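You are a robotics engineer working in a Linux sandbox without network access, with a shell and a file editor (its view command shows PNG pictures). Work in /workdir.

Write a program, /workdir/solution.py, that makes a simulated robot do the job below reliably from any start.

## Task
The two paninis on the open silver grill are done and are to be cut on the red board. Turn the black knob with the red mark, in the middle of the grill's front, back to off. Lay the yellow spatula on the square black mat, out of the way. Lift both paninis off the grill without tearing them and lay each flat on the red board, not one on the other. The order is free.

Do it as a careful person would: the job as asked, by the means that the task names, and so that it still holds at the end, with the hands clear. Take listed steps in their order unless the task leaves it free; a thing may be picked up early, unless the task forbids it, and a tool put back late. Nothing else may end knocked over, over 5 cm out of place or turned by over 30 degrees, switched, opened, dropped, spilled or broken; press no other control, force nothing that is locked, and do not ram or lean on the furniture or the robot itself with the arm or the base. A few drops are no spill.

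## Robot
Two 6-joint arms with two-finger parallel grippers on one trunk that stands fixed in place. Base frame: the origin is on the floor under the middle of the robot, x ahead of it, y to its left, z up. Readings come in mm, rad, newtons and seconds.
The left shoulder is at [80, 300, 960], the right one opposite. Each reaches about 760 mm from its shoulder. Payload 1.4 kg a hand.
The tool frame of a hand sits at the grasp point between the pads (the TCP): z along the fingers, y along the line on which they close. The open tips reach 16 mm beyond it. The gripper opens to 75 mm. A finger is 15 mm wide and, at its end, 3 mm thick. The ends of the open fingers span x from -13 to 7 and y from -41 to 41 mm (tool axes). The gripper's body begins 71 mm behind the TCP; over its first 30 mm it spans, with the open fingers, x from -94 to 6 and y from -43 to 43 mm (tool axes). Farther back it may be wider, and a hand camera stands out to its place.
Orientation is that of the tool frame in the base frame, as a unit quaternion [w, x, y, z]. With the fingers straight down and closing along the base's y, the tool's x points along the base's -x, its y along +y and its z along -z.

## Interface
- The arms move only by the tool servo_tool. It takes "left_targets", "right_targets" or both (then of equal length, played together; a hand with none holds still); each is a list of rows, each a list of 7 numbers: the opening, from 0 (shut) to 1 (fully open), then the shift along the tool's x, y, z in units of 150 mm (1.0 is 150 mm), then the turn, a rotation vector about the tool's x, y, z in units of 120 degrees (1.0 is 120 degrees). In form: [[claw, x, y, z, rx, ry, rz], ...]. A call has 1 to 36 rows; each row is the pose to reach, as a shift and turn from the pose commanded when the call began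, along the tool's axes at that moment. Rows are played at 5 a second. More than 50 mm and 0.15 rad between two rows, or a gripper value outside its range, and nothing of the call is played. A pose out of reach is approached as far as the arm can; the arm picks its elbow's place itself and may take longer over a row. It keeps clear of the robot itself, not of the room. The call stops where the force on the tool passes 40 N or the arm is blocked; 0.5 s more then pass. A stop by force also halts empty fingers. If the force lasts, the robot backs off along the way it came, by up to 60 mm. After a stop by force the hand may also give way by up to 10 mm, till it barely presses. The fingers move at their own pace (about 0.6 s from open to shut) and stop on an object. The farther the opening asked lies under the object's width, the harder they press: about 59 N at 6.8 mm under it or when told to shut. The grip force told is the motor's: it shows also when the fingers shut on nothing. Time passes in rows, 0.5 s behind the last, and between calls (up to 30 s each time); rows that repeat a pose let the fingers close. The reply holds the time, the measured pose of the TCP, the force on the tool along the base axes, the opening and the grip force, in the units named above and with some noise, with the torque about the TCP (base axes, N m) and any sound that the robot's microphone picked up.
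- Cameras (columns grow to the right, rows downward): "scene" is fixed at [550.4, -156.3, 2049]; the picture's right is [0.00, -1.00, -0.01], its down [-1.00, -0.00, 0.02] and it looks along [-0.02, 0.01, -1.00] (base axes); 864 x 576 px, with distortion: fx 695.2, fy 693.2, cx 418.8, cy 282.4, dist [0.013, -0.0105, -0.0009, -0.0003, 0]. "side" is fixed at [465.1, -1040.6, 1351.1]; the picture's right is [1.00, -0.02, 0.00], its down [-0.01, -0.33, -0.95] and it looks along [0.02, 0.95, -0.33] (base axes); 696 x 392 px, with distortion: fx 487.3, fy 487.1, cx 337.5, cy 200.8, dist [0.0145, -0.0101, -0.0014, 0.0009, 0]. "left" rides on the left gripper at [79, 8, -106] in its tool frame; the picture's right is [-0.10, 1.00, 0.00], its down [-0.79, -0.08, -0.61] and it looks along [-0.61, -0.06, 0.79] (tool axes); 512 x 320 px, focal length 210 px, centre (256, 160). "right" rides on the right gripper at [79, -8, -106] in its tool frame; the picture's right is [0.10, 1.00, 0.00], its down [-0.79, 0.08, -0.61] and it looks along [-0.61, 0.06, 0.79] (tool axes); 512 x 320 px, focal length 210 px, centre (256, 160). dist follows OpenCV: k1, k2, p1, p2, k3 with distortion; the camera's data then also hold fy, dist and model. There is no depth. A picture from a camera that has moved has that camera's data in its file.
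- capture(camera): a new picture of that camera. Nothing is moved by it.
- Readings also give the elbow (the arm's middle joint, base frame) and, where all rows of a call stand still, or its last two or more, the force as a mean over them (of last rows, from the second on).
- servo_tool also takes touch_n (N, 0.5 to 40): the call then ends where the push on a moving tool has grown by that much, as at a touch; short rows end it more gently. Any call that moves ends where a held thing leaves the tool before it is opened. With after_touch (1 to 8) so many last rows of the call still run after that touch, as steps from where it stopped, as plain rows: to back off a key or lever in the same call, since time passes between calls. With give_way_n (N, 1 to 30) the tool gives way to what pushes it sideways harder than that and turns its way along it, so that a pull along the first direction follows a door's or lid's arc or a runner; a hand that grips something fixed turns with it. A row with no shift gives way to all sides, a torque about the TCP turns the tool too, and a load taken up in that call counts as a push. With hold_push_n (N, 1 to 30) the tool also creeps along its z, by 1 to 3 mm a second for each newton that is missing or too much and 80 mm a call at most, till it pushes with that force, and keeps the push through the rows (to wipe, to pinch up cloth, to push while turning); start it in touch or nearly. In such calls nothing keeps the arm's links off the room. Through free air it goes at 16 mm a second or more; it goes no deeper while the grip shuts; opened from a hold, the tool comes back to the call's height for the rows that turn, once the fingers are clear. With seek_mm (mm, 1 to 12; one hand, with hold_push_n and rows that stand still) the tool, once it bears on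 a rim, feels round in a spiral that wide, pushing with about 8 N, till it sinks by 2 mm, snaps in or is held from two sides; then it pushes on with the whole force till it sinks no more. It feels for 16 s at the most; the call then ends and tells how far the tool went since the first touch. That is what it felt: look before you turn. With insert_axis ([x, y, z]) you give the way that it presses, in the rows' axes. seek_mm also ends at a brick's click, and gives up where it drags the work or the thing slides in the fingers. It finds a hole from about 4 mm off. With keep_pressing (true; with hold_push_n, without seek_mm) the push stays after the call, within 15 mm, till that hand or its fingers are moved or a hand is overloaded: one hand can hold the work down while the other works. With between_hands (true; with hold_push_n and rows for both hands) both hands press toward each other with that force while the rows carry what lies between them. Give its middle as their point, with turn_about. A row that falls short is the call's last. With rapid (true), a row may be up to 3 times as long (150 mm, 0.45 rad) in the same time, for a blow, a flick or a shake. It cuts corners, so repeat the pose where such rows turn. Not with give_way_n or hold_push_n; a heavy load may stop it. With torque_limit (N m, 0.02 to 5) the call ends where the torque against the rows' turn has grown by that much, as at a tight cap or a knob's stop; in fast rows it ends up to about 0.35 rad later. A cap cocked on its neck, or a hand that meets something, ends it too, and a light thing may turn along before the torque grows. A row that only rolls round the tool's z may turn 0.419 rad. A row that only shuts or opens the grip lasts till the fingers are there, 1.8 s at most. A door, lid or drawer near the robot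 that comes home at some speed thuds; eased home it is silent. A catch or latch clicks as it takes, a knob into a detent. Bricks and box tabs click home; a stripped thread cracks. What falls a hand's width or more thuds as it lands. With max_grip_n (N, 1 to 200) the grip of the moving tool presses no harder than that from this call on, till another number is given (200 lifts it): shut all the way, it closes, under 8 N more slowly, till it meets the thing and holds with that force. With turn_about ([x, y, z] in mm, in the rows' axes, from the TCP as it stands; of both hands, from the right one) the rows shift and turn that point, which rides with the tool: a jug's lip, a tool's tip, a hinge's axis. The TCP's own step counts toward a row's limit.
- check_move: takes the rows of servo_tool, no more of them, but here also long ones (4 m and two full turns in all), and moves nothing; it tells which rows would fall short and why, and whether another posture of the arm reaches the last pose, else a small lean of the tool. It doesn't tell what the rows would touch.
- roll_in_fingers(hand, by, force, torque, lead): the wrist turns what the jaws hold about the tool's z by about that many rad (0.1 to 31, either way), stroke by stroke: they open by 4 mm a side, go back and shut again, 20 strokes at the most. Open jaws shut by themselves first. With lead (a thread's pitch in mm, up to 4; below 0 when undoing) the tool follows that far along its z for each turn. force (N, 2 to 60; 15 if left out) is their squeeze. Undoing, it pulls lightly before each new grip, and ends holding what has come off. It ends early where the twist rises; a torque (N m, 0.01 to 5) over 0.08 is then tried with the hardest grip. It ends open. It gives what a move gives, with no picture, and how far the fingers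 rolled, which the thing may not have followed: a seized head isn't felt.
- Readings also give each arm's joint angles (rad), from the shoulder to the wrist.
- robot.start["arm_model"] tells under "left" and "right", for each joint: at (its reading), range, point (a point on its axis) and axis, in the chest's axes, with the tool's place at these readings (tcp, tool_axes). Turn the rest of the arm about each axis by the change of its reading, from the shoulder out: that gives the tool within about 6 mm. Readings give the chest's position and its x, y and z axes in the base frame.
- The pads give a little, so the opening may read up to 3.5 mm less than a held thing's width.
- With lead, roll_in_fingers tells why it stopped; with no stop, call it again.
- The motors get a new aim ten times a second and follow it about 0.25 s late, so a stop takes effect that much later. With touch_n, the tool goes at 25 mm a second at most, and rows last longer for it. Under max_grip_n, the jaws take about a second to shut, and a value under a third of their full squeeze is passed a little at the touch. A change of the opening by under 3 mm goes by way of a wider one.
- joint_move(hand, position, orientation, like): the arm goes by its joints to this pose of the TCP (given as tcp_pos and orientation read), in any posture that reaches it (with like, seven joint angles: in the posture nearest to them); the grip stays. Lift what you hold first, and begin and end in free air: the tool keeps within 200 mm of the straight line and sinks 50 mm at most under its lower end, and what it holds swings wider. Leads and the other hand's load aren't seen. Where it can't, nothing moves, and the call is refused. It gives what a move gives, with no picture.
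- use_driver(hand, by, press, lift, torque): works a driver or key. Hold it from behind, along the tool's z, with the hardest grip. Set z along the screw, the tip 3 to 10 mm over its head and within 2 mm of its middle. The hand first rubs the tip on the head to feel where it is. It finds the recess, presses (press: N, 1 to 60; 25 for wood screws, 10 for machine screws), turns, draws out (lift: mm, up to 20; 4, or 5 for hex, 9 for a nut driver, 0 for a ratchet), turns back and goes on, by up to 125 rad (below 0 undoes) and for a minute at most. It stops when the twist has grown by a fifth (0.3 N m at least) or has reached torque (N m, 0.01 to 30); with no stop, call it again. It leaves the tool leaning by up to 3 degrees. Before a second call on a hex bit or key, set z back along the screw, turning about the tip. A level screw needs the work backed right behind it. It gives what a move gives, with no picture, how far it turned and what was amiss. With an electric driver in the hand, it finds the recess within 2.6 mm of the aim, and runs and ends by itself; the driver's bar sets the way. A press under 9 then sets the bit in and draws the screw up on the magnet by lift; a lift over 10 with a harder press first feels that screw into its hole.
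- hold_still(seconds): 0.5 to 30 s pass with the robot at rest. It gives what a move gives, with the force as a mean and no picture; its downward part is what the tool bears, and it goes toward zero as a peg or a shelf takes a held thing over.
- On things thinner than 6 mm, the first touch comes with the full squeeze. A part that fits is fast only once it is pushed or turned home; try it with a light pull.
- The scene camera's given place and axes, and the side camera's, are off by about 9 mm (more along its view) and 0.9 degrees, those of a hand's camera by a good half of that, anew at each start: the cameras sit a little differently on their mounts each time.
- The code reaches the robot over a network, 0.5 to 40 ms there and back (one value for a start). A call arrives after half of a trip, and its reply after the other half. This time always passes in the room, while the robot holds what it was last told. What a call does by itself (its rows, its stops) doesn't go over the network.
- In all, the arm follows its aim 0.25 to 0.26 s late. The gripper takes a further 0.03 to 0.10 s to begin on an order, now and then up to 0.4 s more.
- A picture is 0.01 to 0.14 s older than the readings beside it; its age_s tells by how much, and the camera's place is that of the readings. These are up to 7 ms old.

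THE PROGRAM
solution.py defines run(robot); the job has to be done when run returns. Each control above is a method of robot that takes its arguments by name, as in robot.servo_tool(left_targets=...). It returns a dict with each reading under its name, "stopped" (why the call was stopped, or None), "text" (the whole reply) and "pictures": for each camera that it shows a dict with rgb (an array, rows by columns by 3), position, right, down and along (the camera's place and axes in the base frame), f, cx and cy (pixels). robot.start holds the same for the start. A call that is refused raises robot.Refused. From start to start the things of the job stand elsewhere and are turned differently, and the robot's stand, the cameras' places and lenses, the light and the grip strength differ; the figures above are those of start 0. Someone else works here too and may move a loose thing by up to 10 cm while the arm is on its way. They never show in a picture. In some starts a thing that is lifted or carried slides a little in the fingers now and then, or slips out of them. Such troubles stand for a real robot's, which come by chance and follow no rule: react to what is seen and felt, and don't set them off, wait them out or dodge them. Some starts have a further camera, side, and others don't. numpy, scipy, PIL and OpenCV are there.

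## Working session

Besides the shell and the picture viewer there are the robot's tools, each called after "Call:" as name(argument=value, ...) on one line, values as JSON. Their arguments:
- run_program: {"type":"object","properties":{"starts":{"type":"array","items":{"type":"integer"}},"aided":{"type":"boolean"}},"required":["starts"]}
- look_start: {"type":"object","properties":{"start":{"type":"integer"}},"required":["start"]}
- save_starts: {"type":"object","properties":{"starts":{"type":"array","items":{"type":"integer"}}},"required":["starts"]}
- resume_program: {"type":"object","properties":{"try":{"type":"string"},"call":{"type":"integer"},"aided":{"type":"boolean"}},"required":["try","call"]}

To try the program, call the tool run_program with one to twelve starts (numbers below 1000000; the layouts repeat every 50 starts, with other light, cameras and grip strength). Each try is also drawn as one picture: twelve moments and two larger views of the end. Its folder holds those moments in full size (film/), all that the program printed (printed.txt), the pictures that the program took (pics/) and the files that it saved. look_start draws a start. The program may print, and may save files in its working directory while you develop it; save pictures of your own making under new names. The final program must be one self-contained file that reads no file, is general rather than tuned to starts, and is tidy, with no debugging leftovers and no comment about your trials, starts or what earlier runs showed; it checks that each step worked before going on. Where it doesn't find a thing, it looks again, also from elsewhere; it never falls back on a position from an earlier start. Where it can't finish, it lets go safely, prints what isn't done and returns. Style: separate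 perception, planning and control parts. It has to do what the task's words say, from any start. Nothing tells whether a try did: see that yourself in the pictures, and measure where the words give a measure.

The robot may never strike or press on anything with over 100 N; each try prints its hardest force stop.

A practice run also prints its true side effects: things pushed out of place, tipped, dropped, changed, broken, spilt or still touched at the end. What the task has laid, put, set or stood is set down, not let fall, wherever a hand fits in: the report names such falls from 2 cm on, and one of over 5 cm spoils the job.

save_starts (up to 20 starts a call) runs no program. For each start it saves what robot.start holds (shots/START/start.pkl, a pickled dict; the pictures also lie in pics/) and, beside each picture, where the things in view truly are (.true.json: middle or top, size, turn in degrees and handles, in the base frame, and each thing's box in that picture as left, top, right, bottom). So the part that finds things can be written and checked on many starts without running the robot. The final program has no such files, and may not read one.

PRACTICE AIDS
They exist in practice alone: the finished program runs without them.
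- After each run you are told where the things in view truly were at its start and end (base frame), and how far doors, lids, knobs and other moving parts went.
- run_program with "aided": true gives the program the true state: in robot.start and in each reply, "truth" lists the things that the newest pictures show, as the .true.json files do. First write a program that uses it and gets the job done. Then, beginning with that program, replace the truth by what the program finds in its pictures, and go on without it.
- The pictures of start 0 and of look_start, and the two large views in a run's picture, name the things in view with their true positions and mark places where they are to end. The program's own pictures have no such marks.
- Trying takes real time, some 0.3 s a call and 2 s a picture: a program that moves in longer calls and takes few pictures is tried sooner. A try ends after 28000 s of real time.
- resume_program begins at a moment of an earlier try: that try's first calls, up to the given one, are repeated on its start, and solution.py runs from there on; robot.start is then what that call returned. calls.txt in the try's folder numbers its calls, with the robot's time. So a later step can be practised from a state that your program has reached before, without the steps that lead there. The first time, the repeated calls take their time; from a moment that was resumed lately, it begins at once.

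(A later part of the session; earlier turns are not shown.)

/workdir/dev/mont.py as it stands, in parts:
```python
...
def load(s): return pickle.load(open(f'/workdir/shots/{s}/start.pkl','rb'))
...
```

```bash
cd /workdir && cat src/b_see.py
```

```text
# ======================================================================================
# Perception: pictures, colours and contours
# ======================================================================================

def ramp(values, low, high):
    return np.clip((values - low) / (high - low), 0, 1).astype(np.float32)


def counter_colour(pixels):
    """The colour of the pale counter among these pixels, which serves as white."""
    pixels = pixels.reshape(-1, 3).astype(float)
    top = pixels.max(axis=1)
    pale = (pixels.min(axis=1) > 0.55 * top) & (top > np.median(top))
    unclipped = pale & (top < 250)
    chosen = unclipped if unclipped.sum() > 200 else pale
    return np.median(pixels[chosen], axis=0) if chosen.any() else np.full(3, 200.0)


class View:
    """One picture with its camera, and maps from 0 to 1 of the colours that matter."""

    def __init__(self, picture, mount_shift=(0.0, 0.0, 0.0)):
        self.rgb = np.asarray(picture["rgb"])
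        axes = np.array([picture["right"], picture["down"], picture["along"]], float).T
        self.pose = Pose(np.asarray(picture["position"], float) + axes @ mount_shift, axes)
        self.focal = np.array([picture["f"], picture.get("fy", picture["f"])], float)
        self.centre = np.array([picture["cx"], picture["cy"]], float)
        self.dist = np.asarray(picture.get("dist", np.zeros(5)), float)
        self.visible = np.ones(self.rgb.shape[:2], np.float32)

    def balance(self, white):
        r, g, b = np.moveaxis(self.rgb / white, 2, 0)
        total = r + g + b + 0.15
        self.light = (total / 3 - 0.05).astype(np.float32)
        self.yellowness = cv2.GaussianBlur((g - b) / total, (0, 0), 0.6)
        self.redness = cv2.GaussianBlur((r - g) / total, (0, 0), 0.6)
        return self

    @property
    def dark(self):
        """On a log scale, so that an edge is as strong in shadow as in full light."""
        return ramp(np.log(self.light + 0.02), np.log(1.1), np.log(0.25)) * ramp(self.redness, 0.16, 0.1)

    @property
    def red(self):
        return ramp(self.redness, 0.08, 0.16) * ramp(self.yellowness, 0.06, 0.03)

    @property
    def yellow(self):
        return ramp(self.yellowness - 0.5 * self.redness, 0.1, 0.17)

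    @property
    def crumb(self):
        """The toasted face of a panini, without its browner crust."""
        return (ramp(self.yellowness, 0.04, 0.07) * ramp(self.yellowness, 0.2, 0.15)
                * ramp(self.redness, 0.12, 0.08) * ramp(self.light, 0.25, 0.4))

    def project(self, points):
        local = self.pose.local(points)
        x, y = np.moveaxis(local[..., :2] / np.maximum(local[..., 2:], 1.0), -1, 0)
        k1, k2, p1, p2, k3 = self.dist
        r2 = np.minimum(x * x + y * y, 4.0)
        gain = 1 + r2 * (k1 + r2 * (k2 + r2 * k3))
        bent = np.stack([x * gain + 2 * p1 * x * y + p2 * (r2 + 2 * x * x),
                         y * gain + 2 * p2 * x * y + p1 * (r2 + 2 * y * y)], axis=-1)
        return bent * self.focal + self.centre


def sample(image, pixels):
    pixels = pixels.astype(np.float32)
    return cv2.remap(image, pixels[..., 0], pixels[..., 1], cv2.INTER_LINEAR)


class Grid:
    """The working part of the counter as seen from straight above: rows are x, columns y."""

    LOW, HIGH = np.array([200.0, -900.0]), np.array([900.0, 600.0])

    def __init__(self, view, z, step):
        self.step = step
        x, y = np.meshgrid(*map(np.arange, self.LOW, self.HIGH, (step, step)), indexing="ij")
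        self.pixels = view.project(np.stack([x, y, np.full_like(x, z)], axis=-1))

    def warp(self, image):
        return sample(image, self.pixels)

    def place(self, cells):
        """Base x and y of (column, row) cells."""
        return self.LOW + self.step * np.asarray(cells, float)[..., ::-1]


def traced(outline):
    """Contour of a thin thing: its outline itself, with outward normals in the picture."""
    def contour(view, pose):
        pixels = view.project(pose.apply(outline))
        along = unit(np.roll(pixels, -1, axis=0) - np.roll(pixels, 1, axis=0))
        sense = np.sign(cv2.contourArea(pixels.astype(np.float32), oriented=True))
        return outline, sense * along[:, ::-1] * [1, -1]
    return contour


def find_edges(view, image, pixels, normals, reach):
    """Along each normal, the offset and strength of the best step down from inside to out."""
    offsets = np.arange(-reach - 1.5, reach + 1.6, 0.5)
    line = pixels[:, None] + offsets[:, None] * normals[:, None]
    values, clear = sample(image, line), sample(view.visible, line) > 0.9
    steps = (values[:, :-6] - values[:, 6:]) * clear[:, :-6] * clear[:, 6:]
    offsets = offsets[3:-3]
    best = offsets[np.argmax(steps * np.exp(-0.5 * (offsets / reach) ** 2), axis=1)]
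    near = np.maximum(steps, 0) ** 2 * (np.abs(offsets - best[:, None]) <= 2) + 1e-9
    strength = np.sqrt(near.max(axis=1))
    return (near * offsets).sum(axis=1) / near.sum(axis=1), strength, clear[:, len(clear[0]) // 2]


def fit_contour(view, image, contour, pose, spread, reaches, noise=0.7):
    """Move a pose until the thing's contour lies on the edges of a colour map.

    spread holds the expected errors of the pose: shifts in mm, then turns in degrees,
    along the base axes.  Returns the pose and the share of the visible contour that fits.
    """
    spread = np.array(spread, float) * np.r_[1, 1, 1, np.radians([1, 1, 1])]

    def moved(x):
        return Pose(pose.p + (x * spread)[:3], rot((x * spread)[3:]) @ pose.R)

    x = np.zeros(6)
    for reach in reaches:
        points, normals = contour(view, moved(x))
        pixels = view.project(moved(x).apply(points))
        offsets, strength, seen = find_edges(view, image, pixels, normals, reach)
        slopes = np.column_stack([
            ((view.project(moved(x + 0.01 * e).apply(points)) - pixels) * normals).sum(axis=1) / 0.01
            for e in np.eye(6)])
        step = np.zeros(6)
        for width in (reach, reach / 2, max(reach / 4, 1.0)):
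            misses = offsets - slopes @ step
            weights = ramp(strength, 0.1, 0.5) / (1 + (misses / width) ** 2) ** 2
            weights = weights * 20 / (len(points) * noise ** 2)
            step = np.linalg.solve(slopes.T @ (weights[:, None] * slopes) + np.eye(6),
                                   slopes.T @ (weights * offsets) - x)
        x = x + step
    fits = (strength > 0.2) & (np.abs(misses) < 2.0)
    return moved(x), fits.sum() / max(seen.sum(), 0.4 * len(seen))


def find_flat(view, image, outline, z, period, band, height_spread=0.0):
    """Search the counter for a shape lying at height z; its pose, or None."""
    grid = Grid(view, z + outline[:, 2].mean(), 4.0)
    half = int((np.linalg.norm(outline[:, :2], axis=1).max() + band) / grid.step) + 2
    plan = cv2.copyMakeBorder(grid.warp(image), half, half, half, half, cv2.BORDER_REPLICATE)
    brush = cv2.getStructuringElement(cv2.MORPH_ELLIPSE, (2 * int(band / grid.step) + 1,) * 2)
    peaks = []
    for yaw in np.arange(-period / 2, period / 2, 3.0):
        shape = np.zeros((2 * half + 1,) * 2, np.uint8)
        corners = (outline @ turn(UP, yaw).T)[:, 1::-1] / grid.step + half
        cv2.fillPoly(shape, [np.round(corners * 16).astype(np.int32)], 1, shift=4)
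        inner, outer = shape - cv2.erode(shape, brush), cv2.dilate(shape, brush) - shape
        template = (inner / inner.sum() - outer / outer.sum()).astype(np.float32)
        _, score, _, cell = cv2.minMaxLoc(cv2.matchTemplate(plan, template, cv2.TM_CCORR))
        peaks.append((score, Pose.flat(*grid.place(cell), z, yaw)))
    fits = [(*fit_contour(view, image, traced(outline), pose, (10, 10, height_spread, 0, 0, 4), (8, 5, 3)), score)
            for score, pose in sorted(peaks, key=lambda peak: -peak[0])[:12]]
    pose, share, score = max(fits, key=lambda fit: fit[1] + fit[2])
    if DEBUG: print(f" [{score:.2f} {share:.2f}]", end="")
    return pose if share > 0.5 and score > 0.2 else None


# ======================================================================================
# Perception: the overhead camera
# ======================================================================================

@dataclass(frozen=True)
class Panini:
    pose: Pose              # at the middle of its underside, x along its length
    outline: np.ndarray     # in that frame

    @property
    def footprint(self):
        return self.pose.apply(self.outline)


def overhead_view(picture, advance=0.0):
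    """advance: how much farther along its view the camera truly sits."""
    view = View(picture, (0.0, 0.0, advance))
    return view.balance(counter_colour(Grid(view, COUNTER_Z, 8.0).warp(view.rgb)[15:-12]))


def overhead_advance(view):
    """The camera's error along its view, from the size at which it shows the board."""
    board = find_board(view, height_spread=25.0)
    return 0.0 if board is None else float((board.p[2] - BOARD_Z) / -view.pose.R[2, 2])


def find_board(view, height_spread=0.0):
    return find_flat(view, view.red, resample(rectangle(BOARD_SIZE), 120), BOARD_Z, 180, 28, height_spread)


def find_mat(view):
    return find_flat(view, view.dark, resample(rectangle(MAT_SIZE), 120), MAT_Z, 180, 28)


def find_plate(view):
    return find_flat(view, view.dark, resample(rectangle(PLATE_SIZE), 120), PLATE_Z, 180, 24)


def find_spatula(view, support):
    """support(points) gives the height of what lies under those points."""
    pose = find_flat(view, view.yellow, SPATULA_OUTLINE, MAT_Z, 360, 12)
    return pose and pose.at_height(support(pose.apply([[85, 0, 0], [-125, 0, 0]])).mean())


def find_paninis(view, support):
    grid = Grid(view, PLATE_Z, 1.5)
    faces = (cv2.GaussianBlur(grid.warp(view.crumb), (0, 0), 1.0) > 0.5).astype(np.uint8)
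    faces = cv2.morphologyEx(faces, cv2.MORPH_CLOSE, np.ones((2, 2), np.uint8))
    faces = cv2.morphologyEx(faces, cv2.MORPH_OPEN, cv2.getStructuringElement(cv2.MORPH_ELLIPSE, (21, 21)))
    eye, paninis = view.pose.p, []
    for contour in cv2.findContours(faces, cv2.RETR_EXTERNAL, cv2.CHAIN_APPROX_NONE)[0]:
        rays = np.insert(grid.place(contour[:, 0]), 2, PLATE_Z, axis=1) - eye
        floor = PLATE_Z
        for _ in range(3):
            top = eye + rays * (floor + PANINI_THICKNESS - eye[2]) / rays[:, 2:]
            floor = support(top.mean(axis=0, keepdims=True))[0]
        m = cv2.moments(top[:, :2].astype(np.float32))
        if not 4500 < m["m00"] < 13000:
            continue
        yaw = np.degrees(np.arctan2(2 * m["mu11"], m["mu20"] - m["mu02"])) / 2
        pose = Pose.flat(m["m10"] / m["m00"], m["m01"] / m["m00"], floor, yaw)
        outline = resample(pose.local(top) * [1, 1, 0], 192).reshape(48, 4, 3).mean(axis=1)
        paninis.append(Panini(pose, outline))
    return paninis
```

```bash
cd /workdir/dev && for f in lib.py kin.py arm0.py mk.sh v.py p.py t1.py e4.py; do echo "#### $f"; cat $f; done
```

```text
#### lib.py
import glob
DEBUG=False
for _f in sorted(glob.glob('/workdir/src/[a-z]_*.py')): exec(compile(open(_f).read(),_f,'exec'))
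from mont import *
import json,time
np.set_printoptions(precision=1,suppress=True,linewidth=170)
#### kin.py
import numpy as np
from scipy.spatial.transform import Rotation as Rot
def rot(v): return Rot.from_rotvec(v).as_matrix()
def rotvec(R): return Rot.from_matrix(R).as_rotvec()
def unit(v): v=np.asarray(v,float); return v/np.linalg.norm(v)
def axis_rot(a,t):
    K=np.array([[0,-a[2],a[1]],[a[2],0,-a[0]],[-a[1],a[0],0]])
    return np.eye(3)+np.sin(t)*K+(1-np.cos(t))*K@K
class Chain:
    J=[0,1,3,4,5,6]
    def __init__(s,start,hand):
        m=start['arm_model'][hand]; A=np.array(start['chest axes']).T; o=np.array(start['chest position'])
        s.q0=np.array(m['at'])[s.J]; s.lim=np.array(m['range'])[s.J]
        s.pt=np.array(m['point'])[s.J]@A.T+o; s.ax=np.array([unit(a) for a in np.array(m['axis'])[s.J]])@A.T
        s.p0=A@np.array(m['tcp'])+o; s.R0=Rot.from_matrix(A@np.array(m['tool_axes']).T).as_matrix()
    def fk(s,q):
        R=np.eye(3); t=np.zeros(3); P=[];Ax=[]
        for i in range(6):
            P.append(R@s.pt[i]+t); Ax.append(R@s.ax[i])
            Ri=axis_rot(s.ax[i],q[i]-s.q0[i]); t=t+R@(s.pt[i]-Ri@s.pt[i]); R=R@Ri
        return R@s.p0+t,R@s.R0,np.array(P),np.array(Ax)
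    def ik(s,p,R,q=None,n=60):
        q=(s.q0 if q is None else q).copy()
        for _ in range(n):
            pp,RR,P,Ax=s.fk(q)
            e=np.r_[p-pp,200*rotvec(R@RR.T)]
            if np.linalg.norm(e)<0.05: break
            Jm=np.vstack([np.cross(Ax,pp-P).T,200*Ax.T])
            dq=np.linalg.solve(Jm.T@Jm+25*np.eye(6),Jm.T@e)
            dq*=min(1,0.4/np.abs(dq).max())
            q=np.clip(q+dq,s.lim[:,0],s.lim[:,1])
        return q,np.linalg.norm(e)
def tool(head,tilt,roll=0):
    """head: heading deg; tilt: deg from straight down toward heading; roll about tool z"""
    D=np.diag([-1.,1,-1])
    return rot([0,0,np.radians(head)])@rot([0,-np.radians(tilt),0])@D@rot([0,0,np.radians(roll)])
#### arm0.py
import pickle
np.set_printoptions(precision=2,suppress=True,linewidth=170)
def quat(q): return Rot.from_quat([q[1],q[2],q[3],q[0]]).as_matrix()
class Arm:
    def __init__(s,robot,hand,start=None):
        s.r=robot; s.h=hand; s.last=robot.start
        s.p,s.R=s.pose(); s.op=min(1,s.last[hand+'_gripper_width']/75); s.n=0
    def pose(s): return np.array(s.last[s.h+'_tcp_pos'],float),quat(s.last[s.h+'_orientation'])
    def rows(s,poses,op):
        return [[op,*(s.R.T@(p-s.p)/150),*(rotvec(s.R.T@R)/np.radians(120))] for p,R in poses]
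    def path(s,poses,op=None,tag='',**kw):
        if op is not None: s.op=op
        for k in range(0,len(poses),36):
            part=poses[k:k+36]
            s.last=s.r.servo_tool(**{s.h+'_targets':[[float(v) for v in r] for r in s.rows(part,s.op)]},**kw)
            s.p,s.R=part[-1]
            s.report(tag)
            if s.last['stopped']:
                s.p,s.R=s.pose(); break
        return s.last['stopped']
    def report(s,tag):
        p,R=s.pose(); l=s.last; h=s.h
        print(f"{tag} t={l['time']:.1f} p={p} e={p-s.p} er={np.degrees(rotvec(R@s.R.T))} F={l[h+'_force']} M={l[h+'_moment']} w={l[h+'_gripper_width']} g={l[h+'_grasp_force']} {l['stopped'] or ''}")
        extra=[x for x in l['text'].split('\n') if not x.startswith(('left','right','time','chest'))]
        if extra: print('   ',extra)
    def move(s,p,R=None,op=None,step=30,ang=0.12,tag='',hold=1,**kw):
        p=np.array(p,float); R=s.R if R is None else R
        w=rotvec(R@s.R.T); n=int(max(1,np.ceil(np.linalg.norm(p-s.p)/step),np.ceil(np.linalg.norm(w)/ang)))
        poses=[(s.p+(p-s.p)*k/n,rot(w*k/n)@s.R) for k in range(1,n+1)]
        return s.path(poses+[poses[-1]]*hold,op,tag,**kw)
    def go(s,p,R,tag='',it=1,**kw):
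        p=np.array(p,float)
        pm,Rm=s.pose()
        st=s.move(p,R,tag=tag,**kw)
        for _ in range(it):
            if st: break
            pm,Rm=s.pose(); st=s.move(s.p+p-pm,R@Rm.T@s.R,tag=tag+'+')
        return st
    def snap(s,cam,name):
        r=s.r.capture(camera=cam)
        pickle.dump(r,open(f'{name}.pkl','wb')); return r
def show(r,names=('panini','function dial','high heat spatula')):
    for t in r.get('truth',[]):
        if t['name'] in names: print('   T',{k:v for k,v in t.items() if k in('name','centre','corners','top_z','now','yaw','tilt','foot_top_z')})
def pan(r,near):
    for t in r.get('truth',[]):
        if t['name']=='panini' and np.linalg.norm(np.array(t['centre'][:2])-near[:2])<70:
            print('     P',[int(v) for v in t['centre']],[[int(v) for v in c] for c in t['corners']],t['top_z'])
def pans(r):
    for t in r.get('truth',[]):
        if t['name']=='panini':
            print('     P',[int(v) for v in t['centre']],[[int(v) for v in c] for c in t['corners']],t['top_z'],{k:v for k,v in t.items() if k not in ('name','centre','corners','top_z','box')} or '')
#### mk.sh
#!/bin/bash
cd /workdir/dev; cat kin.py arm0.py $1 > ../solution.py
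#### v.py
import sys,glob; from mont import *
# v.py run cols scale pic...
run=glob.glob(f'/workdir/runs/{sys.argv[1]}*')[0]
ims=[]
for n in sys.argv[4:]:
    crop=None
    if ':' in n: n,c=n.split(':'); crop=[int(v) for v in c.split(',')]
    for f in sorted(glob.glob(f'{run}/pics/{n}*.png')):
        im=cv2.imread(f)[...,::-1].copy()
        if crop:
            im=im[crop[1]:crop[3],crop[0]:crop[2]]; k=512/im.shape[1]; im=cv2.resize(im,None,fx=k,fy=k,interpolation=cv2.INTER_CUBIC)
        elif im.shape[1]!=512: k=512/im.shape[1]; im=cv2.resize(im,None,fx=k,fy=k,interpolation=cv2.INTER_AREA)
        cv2.putText(im,f.split('/')[-1][:-4],(4,12),0,0.4,(255,0,255),1); ims.append(im)
mont(ims,int(sys.argv[2]),'/workdir/view/m.png',float(sys.argv[3]))
#### p.py
import sys,glob; from mont import *; from geo import *
run=glob.glob(f'/workdir/runs/{sys.argv[1]}*')[0]
ims=[]
for n in sys.argv[2:]:
    r=pickle.load(open(f'{run}/{n}.pkl','rb')); cam=list(r['pictures'].values())[0]
    K=1.7
    im=cv2.resize(cam['rgb'],None,fx=K,fy=K,interpolation=cv2.INTER_CUBIC)
    def dot(P,c):
        u=(project(cam,P)+.5)*K; cv2.circle(im,tuple(int(v) for v in u),3,c,-1)
    for t in r['truth']:
        if 'dial' in t['name']: dot(t['pivot'],(0,255,255)); dot(t['handles'][0],(255,0,255)); print(n,t['name'],t.get('box'),project(cam,t['centre']))
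        if t['name']=='panini':
            for c in t['corners']: dot(c,(0,255,0))
            dot(t['centre'],(0,0,255))
    for x in (360,740):
        for y in (-50,-310): dot([x,y,921],(0,255,0))
    ims.append(im)
mont(ims,2,'../view/m.png')
#### t1.py
exec(open('lib.py').read())
import io,contextlib
ims=[];rows=[];sc=[]
for s in range(40):
    d=load(s); T=json.load(open(f'/workdir/shots/{s}/pics/000_scene.true.json'))['things']
    g=lambda n:[t for t in T if t['name']==n and 'centre' in t]
    DEBUG=False; v=overhead_view(d['pictures']['scene']); adv=overhead_advance(v); v=overhead_view(d['pictures']['scene'],adv)
    DEBUG=True; f=io.StringIO()
    with contextlib.redirect_stdout(f):
        B,M,G=find_board(v),find_mat(v),find_plate(v)
        if not(B and M and G): print(s,'MISSING',f.getvalue(),file=sys.stderr); continue
        def sup(P): return np.where(depth_inside(G.apply(rectangle(PLATE_SIZE)),P)>0,1004.,np.where(depth_inside(B.apply(rectangle(BOARD_SIZE)),P)>0,921.,910.))
        S=find_spatula(v,sup); P=sorted(find_paninis(v,sup),key=lambda p:-p.pose.p[1])
    sc.append([float(x) for x in f.getvalue().replace('[','').replace(']','').split()])
    sp=np.array(g('high heat spatula')[0]['centre']); m=g('table mat')[0]; pv=np.array(g('function dial')[0]['pivot']); TP=sorted([t['centre'] for t in g('panini')],key=lambda c:-c[1])
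    e=(S.p-sp)[:2]
    rows.append(np.r_[s,adv,e,S.yaw-90,(B.p-sp)[:2]-e,B.yaw,(M.p-m['centre'])[:2]-e,wrap(M.yaw-m['yaw'],90),(G.apply(KNOB_OFFSET)-pv)[:2]-e,G.yaw,*[np.r_[(p.pose.p-c)[:2]-e,p.pose.yaw,np.ptp(p.outline,axis=0)[:2]] for p,c in zip(P,TP)]])
    im=cv2.resize(v.rgb,None,fx=2,fy=2,interpolation=cv2.INTER_CUBIC)
    for o in [G.apply(rectangle(PLATE_SIZE)),S.apply(SPATULA_OUTLINE),M.apply(rectangle(MAT_SIZE))]+[p.footprint+[0,0,40] for p in P]:
        cv2.polylines(im,[np.round((v.project(o)+.25)*2).astype(np.int32)],True,(0,255,0),1)
    c=(v.project(G.p+[-30,90,0])*2).astype(int); im=cv2.copyMakeBorder(im,300,300,300,300,0); ims.append(im[c[1]+90:c[1]+510,c[0]+90:c[0]+510])
rows=np.array(rows); print('s adv Sx Sy Syaw | B | M | G | P1 | P2'); 
for f in (np.mean,np.std,np.min,np.max): print(f(rows,0))
np.set_printoptions(precision=2); print(np.min(sc,0),np.mean(sc,0))
mont([ims[k] for k in (0,8,11,18,19,26,29,34)],4,'../view/m.png')
#### e4.py
a=unit([0.985,0,-0.174])
def kR(phi,beta): return rot(a*np.radians(phi))@tool(0,80-beta)
def run(robot):
    A=Arm(robot,'right')
    A.move([400,-300,1060],tool(10,30),tag='up')
    A.go([490,-190,1010],tool(0,25),tag='s1'); A.snap('right','s1')
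    A.go([480,-200,950],tool(0,45),tag='s2'); A.snap('right','s2')
    A.go([490,-260,950],tool(0,45),tag='s2'); A.snap('right','s3')
    A.go([520,-190,1000],rot([0,-.25,0])@tool(90,0),tag='s4'); A.snap('right','s4')
    A.go([520,-190,1000],rot([0,-.25,0])@tool(0,0),tag='s5')
    A.go([520,-190,1000],rot([0,-.25,0])@tool(-85,0),tag='s5'); A.snap('right','s5')
    A.move([400,-400,1050],tool(0,30),tag='up')
    A.go([440,-518,985],tool(0,45),tag='k1'); A.snap('right','k1')
    R=kR(80,15); g=np.array([510,-518,958.])-R@[-3,0,9]
    A.go(g-45*a,R,op=0.5,tag='k2'); A.snap('right','k2')
    A.go(g-25*a,R,op=0.5,tag='k3'); A.snap('right','k3'); A.snap('side','k3s')
```

```bash
cd /workdir && cat dev/mont.py dev/geo.py dev/e3.py; ls runs/006_start0 runs/006_start0/pics runs/005_start0 runs/005_start0/pics; cat runs/006_start0/printed.txt | cut -c1-250; python3 -c "
import pickle
d=pickle.load(open('shots/0/start.pkl','rb'))
print(d.keys()); print(d['arm_model']['right']); print(d['text'][:3000])"
```

```text
import sys, pickle, numpy as np, cv2
def load(s): return pickle.load(open(f'/workdir/shots/{s}/start.pkl','rb'))
def mont(ims, cols, path, scale=1.0):
    ims=[cv2.resize(i,None,fx=scale,fy=scale,interpolation=cv2.INTER_AREA if scale<1 else cv2.INTER_CUBIC) for i in ims]
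    h=max(i.shape[0] for i in ims); w=max(i.shape[1] for i in ims)
    rows=(len(ims)+cols-1)//cols
    M=np.zeros((rows*h,cols*w,3),np.uint8)
    for k,i in enumerate(ims):
        M[k//cols*h:k//cols*h+i.shape[0],k%cols*w:k%cols*w+i.shape[1]]=i
    cv2.imwrite(path,M[...,::-1])
if __name__=='__main__':
    cam=sys.argv[1]; a,b=int(sys.argv[2]),int(sys.argv[3])
    ims=[]
    for s in range(a,b):
        d=load(s)
        if cam in d['pictures']:
            im=d['pictures'][cam]['rgb'].copy()
            cv2.putText(im,str(s),(10,30),0,1,(255,0,255),2); ims.append(im)
    mont(ims,3,'/workdir/view/m.png',float(sys.argv[4]))
import numpy as np, cv2
def project(cam, P):
    P=np.asarray(P,float); d=P-cam['position']
    z=d@cam['along']; x=d@cam['right']/z; y=d@cam['down']/z
    k1,k2,p1,p2,k3=cam.get('dist',np.zeros(5))
    r2=x*x+y*y; g=1+r2*(k1+r2*(k2+r2*k3))
    xd=x*g+2*p1*x*y+p2*(r2+2*x*x); yd=y*g+p1*(r2+2*y*y)+2*p2*x*y
    return np.stack([cam['cx']+cam['f']*xd, cam['cy']+cam.get('fy',cam['f'])*yd],-1)
def ortho(cam,x0,x1,y0,y1,z,res=1.0):
    xs=np.arange(x1,x0,-res); ys=np.arange(y1,y0,-res)
    X,Y=np.meshgrid(xs,ys,indexing='ij')
    Z=z(X,Y) if callable(z) else np.full_like(X,z)
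    uv=project(cam,np.stack([X,Y,Z],-1)).astype(np.float32)
    return cv2.remap(cam['rgb'],uv[...,0],uv[...,1],cv2.INTER_CUBIC)
def run(robot):
    A=Arm(robot,'right')
    A.move(A.p,op=0,max_grip_n=8,hold=8,tag='grip8')
    A.move(A.p+[0,0,20],step=5,tag='l1'); pans(A.last); A.snap('right','a'); A.snap('side','as')
    A.move(A.p+[-20,15,40],step=8,tag='l2'); pans(A.last); A.snap('right','b'); A.snap('side','bs')
    A.last=robot.hold_still(seconds=3); A.report('still'); pans(A.last)
    A.move([450,-250,1060],tool(-20,45),step=15,tag='carry'); pans(A.last); A.snap('right','c'); A.snap('side','cs'); A.snap('scene','ct')
    A.move([400,-200,1000],tool(-10,45),step=15,tag='carry'); pans(A.last); A.snap('right','d'); A.snap('side','ds')
    A.move([400,-200,960],step=5,tag='down'); pans(A.last); A.snap('right','e')
    A.move([400,-200,945],step=3,tag='down'); pans(A.last); A.snap('right','f'); A.snap('side','fs')
    A.move(A.p,op=1,hold=4,tag='open'); pans(A.last)
    A.move(A.p+[-40,7,30],step=8,tag='back'); pans(A.last); A.snap('right','g'); A.snap('side','gs')
runs/005_start0:
a.pkl
as.pkl
b.pkl
bs.pkl
c.pkl
calls.txt
cs.pkl
ct.pkl
d.pkl
ds.pkl
e.pkl
f.pkl
film
film.png
fs.pkl
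g.pkl
gs.pkl
pics
printed.txt
solution.py

runs/005_start0/pics:
044_side.json
044_side.png
047_right.json
047_right.png
048_side.json
048_side.png
051_right.json
051_right.png
052_side.json
052_side.png
056_right.json
056_right.png
057_side.json
057_side.png
058_scene.json
058_scene.png
060_right.json
060_right.png
061_side.json
061_side.png
063_right.json
063_right.png
066_right.json
066_right.png
067_side.json
067_side.png
070_right.json
070_right.png
071_side.json
071_side.png

runs/006_start0:
calls.txt
film
film.png
k1.pkl
k2.pkl
k3.pkl
k3s.pkl
pics
printed.txt
s1.pkl
s2.pkl
s3.pkl
s4.pkl
s5.pkl
solution.py

runs/006_start0/pics:
000_left.json
000_left.png
000_right.json
000_right.png
000_scene.json
000_scene.png
000_side.json
000_side.png
005_right.json
005_right.png
008_right.json
008_right.png
011_right.json
011_right.png
015_right.json
015_right.png
021_right.json
021_right.png
026_right.json
026_right.png
029_right.json
029_right.png
031_right.json
031_right.png
032_side.json
032_side.png
up t=2.4 p=[ 396.2 -299.7 1059.3] e=[-3.8  0.3 -0.7] er=[0.31 0.59 0.2 ] F=[-3.0, 0.0, -2.3] M=[0.01, 0.03, 0.04] w=75.1 g=0.0 
s1 t=4.2 p=[ 488.9 -191.2 1012.1] e=[-1.1 -1.2  2.1] er=[ 0.15 -0.41  0.39] F=[-5.4, -2.0, -3.2] M=[0.05, -0.07, 0.07] w=75.1 g=0.2 
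s1+ t=5.2 p=[ 490.6 -190.2 1010.4] e=[-0.5 -1.4  2.5] er=[ 0.29 -0.23  0.3 ] F=[-9.3, -3.1, -5.2] M=[0.02, -0.04, 0.03] w=75.1 g=0.0 
s2 t=6.5 p=[ 480.9 -200.   947.8] e=[ 0.9  0.  -2.2] er=[ 0.19  0.44 -0.17] F=[1.6, -1.0, -0.1] M=[0.01, 0.12, 0.01] w=75.1 g=0.1 
s2+ t=7.4 p=[ 480.8 -200.   949.1] e=[ 1.7  0.  -3.1] er=[ 0.34  0.67 -0.23] F=[4.3, 0.6, 0.6] M=[0.03, 0.02, 0.02] w=75.1 g=0.0 
s2 t=8.7 p=[ 490.3 -259.6  947.6] e=[ 0.3  0.4 -2.4] er=[-0.27  0.33 -0.24] F=[2.9, 2.3, 0.7] M=[0.01, 0.02, -0.03] w=75.1 g=0.1 
s2+ t=9.6 p=[ 490.3 -259.8  947.7] e=[ 0.6  0.6 -4.7] er=[-0.17  0.67 -0.19] F=[1.7, 0.5, -1.4] M=[0.02, -0.05, -0.05] w=75.1 g=0.0 
s4 t=13.1 p=[ 519.3 -191.4 1003. ] e=[-0.7 -1.4  3. ] er=[ 0.55 -0.14 -0.5 ] F=[-8.4, -3.8, -3.2] M=[0.1, -0.06, -0.04] w=75.1 g=0.0 
s4+ t=14.0 p=[ 520.2 -189.2 1001. ] e=[-0.5 -0.6  4. ] er=[ 0.86 -0.11 -0.38] F=[-1.6, -1.0, 0.4] M=[0.06, 0.02, 0.02] w=75.1 g=0.0 
s5 t=15.9 p=[ 533.6 -183.4 1002.7] e=[13.6  6.6  2.7] er=[-12.57  -4.34  46.99] F=[-7.5, -2.0, -4.1] M=[0.15, -0.47, 0.01] w=75.1 g=0.1 
s5+ t=17.1 p=[ 528.3 -186.4  993.6] e=[21.9 10.2 -3.7] er=[-23.02  -6.97  88.43] F=[-10.1, -2.1, -5.4] M=[0.06, -0.44, 0.05] w=75.1 g=0.0 
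s5 t=19.0 p=[ 509.8 -177.6  988.9] e=[-10.2  12.4 -11.1] er=[-21.48  -3.48  89.  ] F=[11.6, 4.1, 4.9] M=[-0.04, 0.05, 0.07] w=75.1 g=0.1 
s5+ t=22.5 p=[ 519.2 -164.6 1000.8] e=[-11.   37.8 -10.3] er=[-21.1   -3.96  89.  ] F=[4.4, 1.0, 1.7] M=[0.05, 0.04, 0.03] w=75.1 g=0.0 
up t=24.2 p=[ 568.7 -185.3 1039.3] e=[168.7 214.7 -10.7] er=[ 26.52   5.02 -45.28] F=[-8.3, -1.1, -4.9] M=[0.07, -0.63, -0.05] w=75.1 g=0.1 
k1 t=25.9 p=[ 515.9 -251.8  949.5] e=[ 75.9 266.2 -35.5] er=[ 27.92   4.63 -44.45] F=[6.3, 1.6, 7.2] M=[0.11, -0.05, 0.07] w=75.1 g=0.0 
k1+ t=28.6 p=[ 286.5 -401.7  941.8] e=[-77.6 382.5 -78.7] er=[ 24.83  -2.62 -42.71] F=[2.6, 0.8, 9.3] M=[0.35, -0.1, -0.06] w=74.7 g=0.0 
k2 t=30.4 p=[ 334.1 -371.5  938.9] e=[-122.24  145.94  -28.48] er=[-55.05  14.03   3.86] F=[-0.2, 0.3, 0.9] M=[0.0, -0.02, 0.0] w=37.7 g=0.0 stopped in row 7 (right hand): the force on the tool passed its limit at 40 N (the readings are from after th
    ['stops so far: 1, the hardest at 40 N', 'stopped in row 7 (right hand): the force on the tool passed its limit at 40 N (the readings are from after the stop); the commanded pose is now the measured one']
k3 t=31.3 p=[ 336.  -373.5  939.2] e=[-140.04  143.94  -24.7 ] er=[-53.96  13.71   4.26] F=[-0.5, 0.8, 0.0] M=[-0.01, 0.01, 0.0] w=37.7 g=0.0 stopped in row 2 (right hand): the force on the tool passed its limit at 40 N (the readings are from after t
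    ['stops so far: 2, the hardest at 40 N', 'stopped in row 2 (right hand): the force on the tool passed its limit at 40 N (the readings are from after the stop); the commanded pose is now the measured one']
dict_keys(['stopped', 'text', 'time', 'left_tcp_pos', 'left_orientation', 'left_force', 'left_moment', 'left_gripper_width', 'left_grasp_force', 'left_joint angles', 'left_elbow', 'right_tcp_pos', 'right_orientation', 'right_force', 'right_moment', 'right_gripper_width', 'right_grasp_force', 'right_joint angles', 'right_elbow', 'chest position', 'chest axes', 'pictures', 'arm_model'])
{'at': [-0.63198, 0.02391, 0.0, 1.58424, 1.52856, 1.58144, -0.62779], 'range': [[-2.58309, 3.01942], [-1.53589, 2.05949], [0.0, 0.0], [0.03491, 3.05433], [-1.53589, 1.53589], [0.03491, 3.10669], [-2.05949, 2.05949]], 'point': [[60.0, -300.0, -40.9], [76.2, -311.8, 0.0], [76.2, -311.8, 0.0], [81.2, -315.5, 263.9], [280.6, -461.5, 314.8], [312.7, -485.0, 241.0], [280.8, -462.1, 205.5]], 'axis': [[0.0, 0.0, 1.0], [0.5908, 0.8069, 0.0], [0.0, 0.0, 0.0], [0.5908, 0.8069, 0.0], [0.5908, 0.8069, 0.0], [-0.8068, 0.5907, -0.005], [-0.0022, -0.0115, -0.9999]], 'slides': [False, False, False, False, False, False, False], 'tcp': [236.5, -463.4, 74.6], 'tool_axes': [[-1.0, 0.0043, 0.0022], [0.0043, 0.9999, -0.0115], [-0.0022, -0.0115, -0.9999]]}
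time: 0.0
left_tcp_pos: [306.2, 301.8, 1033.2]
left_orientation: [0.003, 0.0, 1.0, 0.002]
left_force: [-0.2, 0.8, -1.1]
left_moment: [-0.05, 0.0, 0.01]
left_gripper_width: 75.1
left_grasp_force: 0.1
left_joint angles: [-0.003, 0.084, 0.0, 1.525, 1.527, 1.574, -0.005]
left_elbow: [102.1, 300.0, 1223.0]
right_tcp_pos: [236.4, -463.5, 1034.5]
right_orientation: [-0.001, 0.002, 1.0, -0.006]
right_force: [-0.6, 0.7, -0.5]
right_moment: [-0.02, 0.0, 0.0]
right_gripper_width: 75.1
right_grasp_force: 0.0
right_joint angles: [-0.632, 0.024, 0.0, 1.585, 1.529, 1.581, -0.628]
right_elbow: [81.0, -316.1, 1223.9]
chest position: [0.2, 0.1, 960.0]
chest axes: [[1.0, 0.0, 0.0], [0.0, 1.0, 0.0], [0.0, 0.0, 1.0]]
```

View /workdir/start0/pics/000_scene.png

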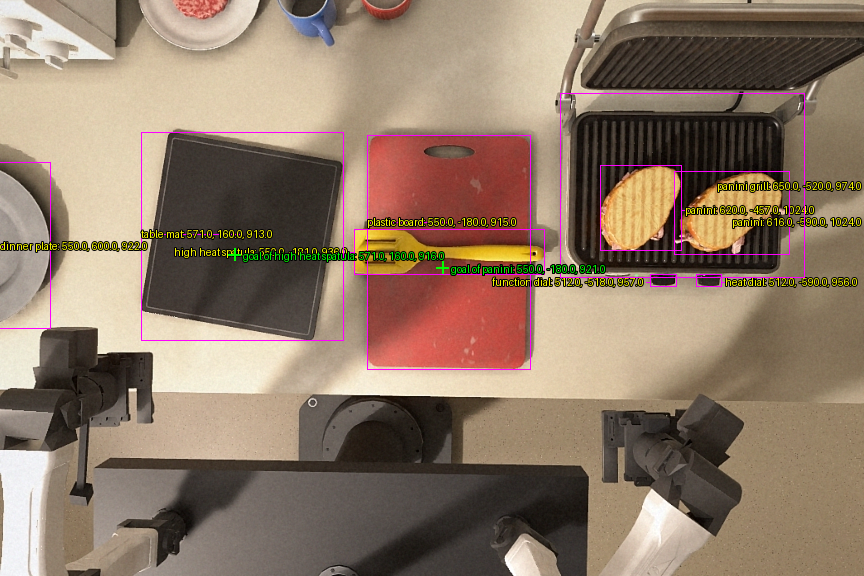

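View /workdir/start0/pics/000_side.png

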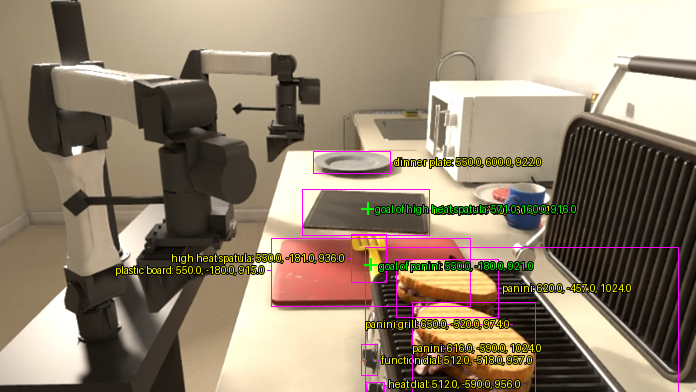

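```bash
cd /workdir/dev && ls ../runs/003_start0 ../runs/003_start0/pics ../runs/004_start0 && cat e1.py e2.py && python3 v.py 003 2 1.4 '0[0-9][1-9]_right' '0[1-9]0_right'
```

```text
../runs/003_start0:
calls.txt
film
film.png
k1.pkl
k2.pkl
k2s.pkl
k2t.pkl
p1.pkl
p2.pkl
p2s.pkl
p2t.pkl
pics
printed.txt
solution.py

../runs/003_start0/pics:
000_left.json
000_left.png
000_right.json
000_right.png
000_scene.json
000_scene.png
000_side.json
000_side.png
006_right.json
006_right.png
009_right.json
009_right.png
010_side.json
010_side.png
011_scene.json
011_scene.png
015_right.json
015_right.png
019_right.json
019_right.png
020_side.json
020_side.png
021_scene.json
021_scene.png

../runs/004_start0:
a.pkl
b32.pkl
b42.pkl
b52.pkl
b62.pkl
c32.pkl
c42.pkl
c52.pkl
c62.pkl
calls.txt
film
film.png
pics
printed.txt
s.pkl
solution.py
t.pkl
def run(robot):
    A=Arm(robot,'right')
    A.move([330,-490,1080],tool(0,30),tag='up')
    print(A.last.keys(), list(A.last.get('pictures',{})))
    print(A.last['text'])
    A.go([420,-518,990],tool(0,40),tag='knob1',it=2); r=A.snap('right','k1'); print(r.keys()); print(r['text']); show(r)
    A.go([470,-518,968],tool(0,40),tag='knob2'); A.snap('right','k2'); A.snap('side','k2s'); A.snap('scene','k2t')
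    A.move([420,-490,1060],tool(-10,35),tag='back')
    A.go([510,-400,1100],tool(-30,40),tag='p1'); A.snap('right','p1')
    A.go([540,-401,1050],tool(-35,45),tag='p2'); A.snap('right','p2'); A.snap('side','p2s'); A.snap('scene','p2t')
def run(robot):
    A=Arm(robot,'right')
    A.move([400,-420,1100],tool(-15,35),tag='up')
    h=-37; u=np.array([np.cos(np.radians(h)),np.sin(np.radians(h)),0]); v=np.array([-u[1],u[0],0])
    c=np.array([620,-457,1027.])-3*v
    R=tool(h,45)
    A.go(c-90*u+[0,0,25],R,tag='pre')
    A.go(c-80*u,R,tag='pre2'); A.snap('right','a')
    for s in (-62,-52,-42,-32):
        A.go(c+s*u,R,tag=f's{s}',op=1,step=4); r=A.snap('right',f'b{-s}'); pan(r,c)
        A.move(A.p,op=0,max_grip_n=3,hold=6,tag='  grip3'); pan(A.last,c)
        A.move(A.p,op=0,max_grip_n=6,hold=6,tag='  grip6'); pan(A.last,c)
        A.snap('right',f'c{-s}')
        A.move(A.p,op=1,hold=3,tag='  open')
    A.snap('scene','t');A.snap('side','s')
```

View /workdir/view/m.png

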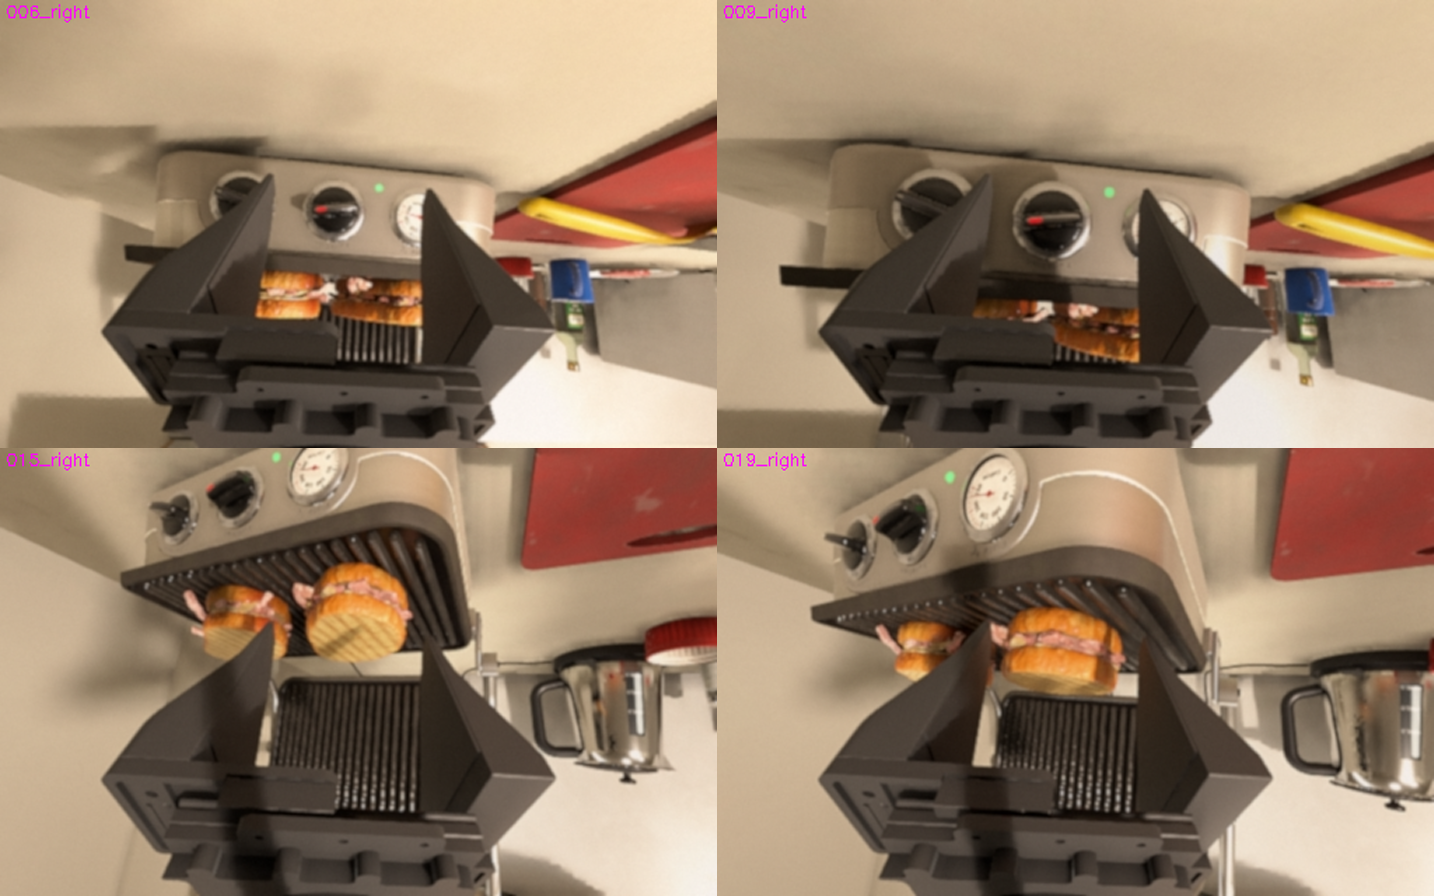

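```bash
cd /workdir/dev && python3 -c "
import json,pickle
T=json.load(open('../shots/0/pics/000_scene.true.json'))
for t in T['things']:
    if 'dial' in t['name'] or 'panini' in t['name'] or 'spat' in t['name']: print(t)
r=pickle.load(open('../runs/003_start0/k2.pkl','rb')); print({k:v for k,v in r['pictures']['right'].items() if k!='rgb'}); print(r['text'], r['taken'])
" && cat ../runs/003_start0/printed.txt | grep ' t=' | cut -c1-150 && python3 v.py 003 2 1.4 '006_right:190,100,290,180' '009_right:180,110,300,205' '015_right:80,0,200,90' '019_right:60,10,190,110'
```

```text
{'name': 'function dial', 'centre': [512.0, -518.0, 957.0], 'handles': [[509.0, -518.0, 958.0]], 'moves': 'turns', 'axis': [0.98, 0.0, -0.17], 'pivot': [521.0, -518.0, 956.0], 'now': 80.5, 'shut_open': [0.0, 80.0], 'box': [650, 274, 676, 286]}
{'name': 'high heat spatula', 'centre': [550.0, -181.0, 936.0], 'size': [310.0, 74.0, 33.0], 'yaw': -90.0, 'tilt': 1, 'foot_top_z': [917.0, 956.0], 'box': [354, 229, 544, 274]}
{'name': 'panini', 'centre': [620.0, -457.0, 1024.0], 'corners': [[679.0, -474.0, 1037.0], [599.0, -406.0, 1011.0], [558.0, -441.0, 1015.0], [648.0, -512.0, 1036.0]], 'top_z': 1044.0, 'box': [600, 165, 681, 250]}
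{'name': 'panini', 'centre': [616.0, -590.0, 1024.0], 'corners': [[671.0, -623.0, 1037.0], [600.0, -524.0, 1010.0], [558.0, -560.0, 1011.0], [628.0, -657.0, 1037.0]], 'top_z': 1044.0, 'box': [674, 171, 789, 254]}
{'name': 'heat dial', 'centre': [512.0, -590.0, 956.0], 'handles': [[508.0, -590.0, 957.0]], 'moves': 'turns', 'axis': [0.98, 0.0, -0.17], 'pivot': [521.0, -590.0, 955.0], 'now': 216.0, 'shut_open': [0.0, 216.0], 'box': [696, 274, 721, 286]}
{'name': 'panini grill', 'centre': [650.0, -520.0, 974.0], 'size': [334.0, 272.0, 127.0], 'yaw': -90.0, 'tilt': 0, 'foot_top_z': [910.0, 1037.0], 'box': [560, 93, 804, 277]}
{'position': array([ 341.1, -524.2,  998.6]), 'right': array([-0.0752,  0.9953, -0.062 ]), 'down': array([0.2089, 0.0764, 0.975 ]), 'along': array([ 0.9751,  0.0603, -0.2136]), 'f': 210.2, 'cx': 256.0, 'cy': 160.0, 'age_s': 0.105}
taken 
up t=1.7 p=[ 327.7 -487.9 1079.7] e=[-2.3  2.1 -0.3] er=[0.02 0.57 0.36] F=[-1.4, 3.2, -2.6] M=[-0.04, 0.06, 0.0] w=75.1 g=0.0 
knob1 t=3.4 p=[ 417.5 -521.   995.8] e=[-2.5 -3.   5.8] er=[-0.61 -0.24 -0.34] F=[-0.9, 0.0, 1.3] M=[-0.03, 0.05, 0.03] w=75.1 g=0.2 
knob1+ t=4.3 p=[ 421.2 -516.6  989.1] e=[-1.3 -1.6  4.9] er=[-0.43 -0.37 -0.16] F=[-0.9, 1.0, 1.1] M=[0.0, 0.06, -0.05] w=75.1 g=0.0 
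knob1+ t=5.2 p=[ 421.  -517.1  988.4] e=[-0.3 -0.7  3.3] er=[-0.25 -0.25  0.03] F=[-2.1, 1.7, -0.1] M=[-0.01, -0.02, 0.02] w=75.1 g=0.0 
knob2 t=6.4 p=[ 466.6 -518.1  969.9] e=[-3.4 -0.1  1.9] er=[ 0.25 -0.13 -0.03] F=[-1.7, 0.6, -0.4] M=[0.04, 0.02, 0.06] w=75.1 g=0.1 
knob2+ t=7.3 p=[ 470.3 -516.4  968.1] e=[-3.1  1.5  2. ] er=[ 0.22 -0.12  0.08] F=[-4.6, 2.9, -1.6] M=[0.04, -0.04, 0.02] w=75.1 g=0.2 
back t=8.8 p=[ 419.7 -490.4 1053.2] e=[-0.3 -0.4 -6.8] er=[0.34 0.76 0.34] F=[-1.4, -0.4, -3.5] M=[0.01, -0.08, 0.06] w=75.1 g=0.0 
p1 t=10.5 p=[ 508.7 -400.6 1102.6] e=[-1.3 -0.6  2.6] er=[ 0.11 -0.46  0.24] F=[-8.5, 0.5, -6.3] M=[0.05, -0.01, 0.14] w=75.1 g=0.1 
p1+ t=11.4 p=[ 510.2 -400.5 1100.2] e=[-1.1 -1.1  2.8] er=[ 0.13 -0.3   0.13] F=[-3.2, 0.0, -1.5] M=[0.02, 0.0, 0.08] w=75.1 g=0.0 
p2 t=12.6 p=[ 540.5 -401.9 1048.8] e=[ 0.5 -0.9 -1.2] er=[0.08 0.5  0.19] F=[3.4, 0.2, 1.5] M=[0.02, 0.05, 0.07] w=75.1 g=0.1 
p2+ t=13.5 p=[ 540.8 -401.  1046.9] e=[ 1.3 -0.9 -4.3] er=[0.49 0.9  0.17] F=[5.6, -1.3, 2.2] M=[0.02, 0.09, 0.08] w=75.1 g=0.0 
```

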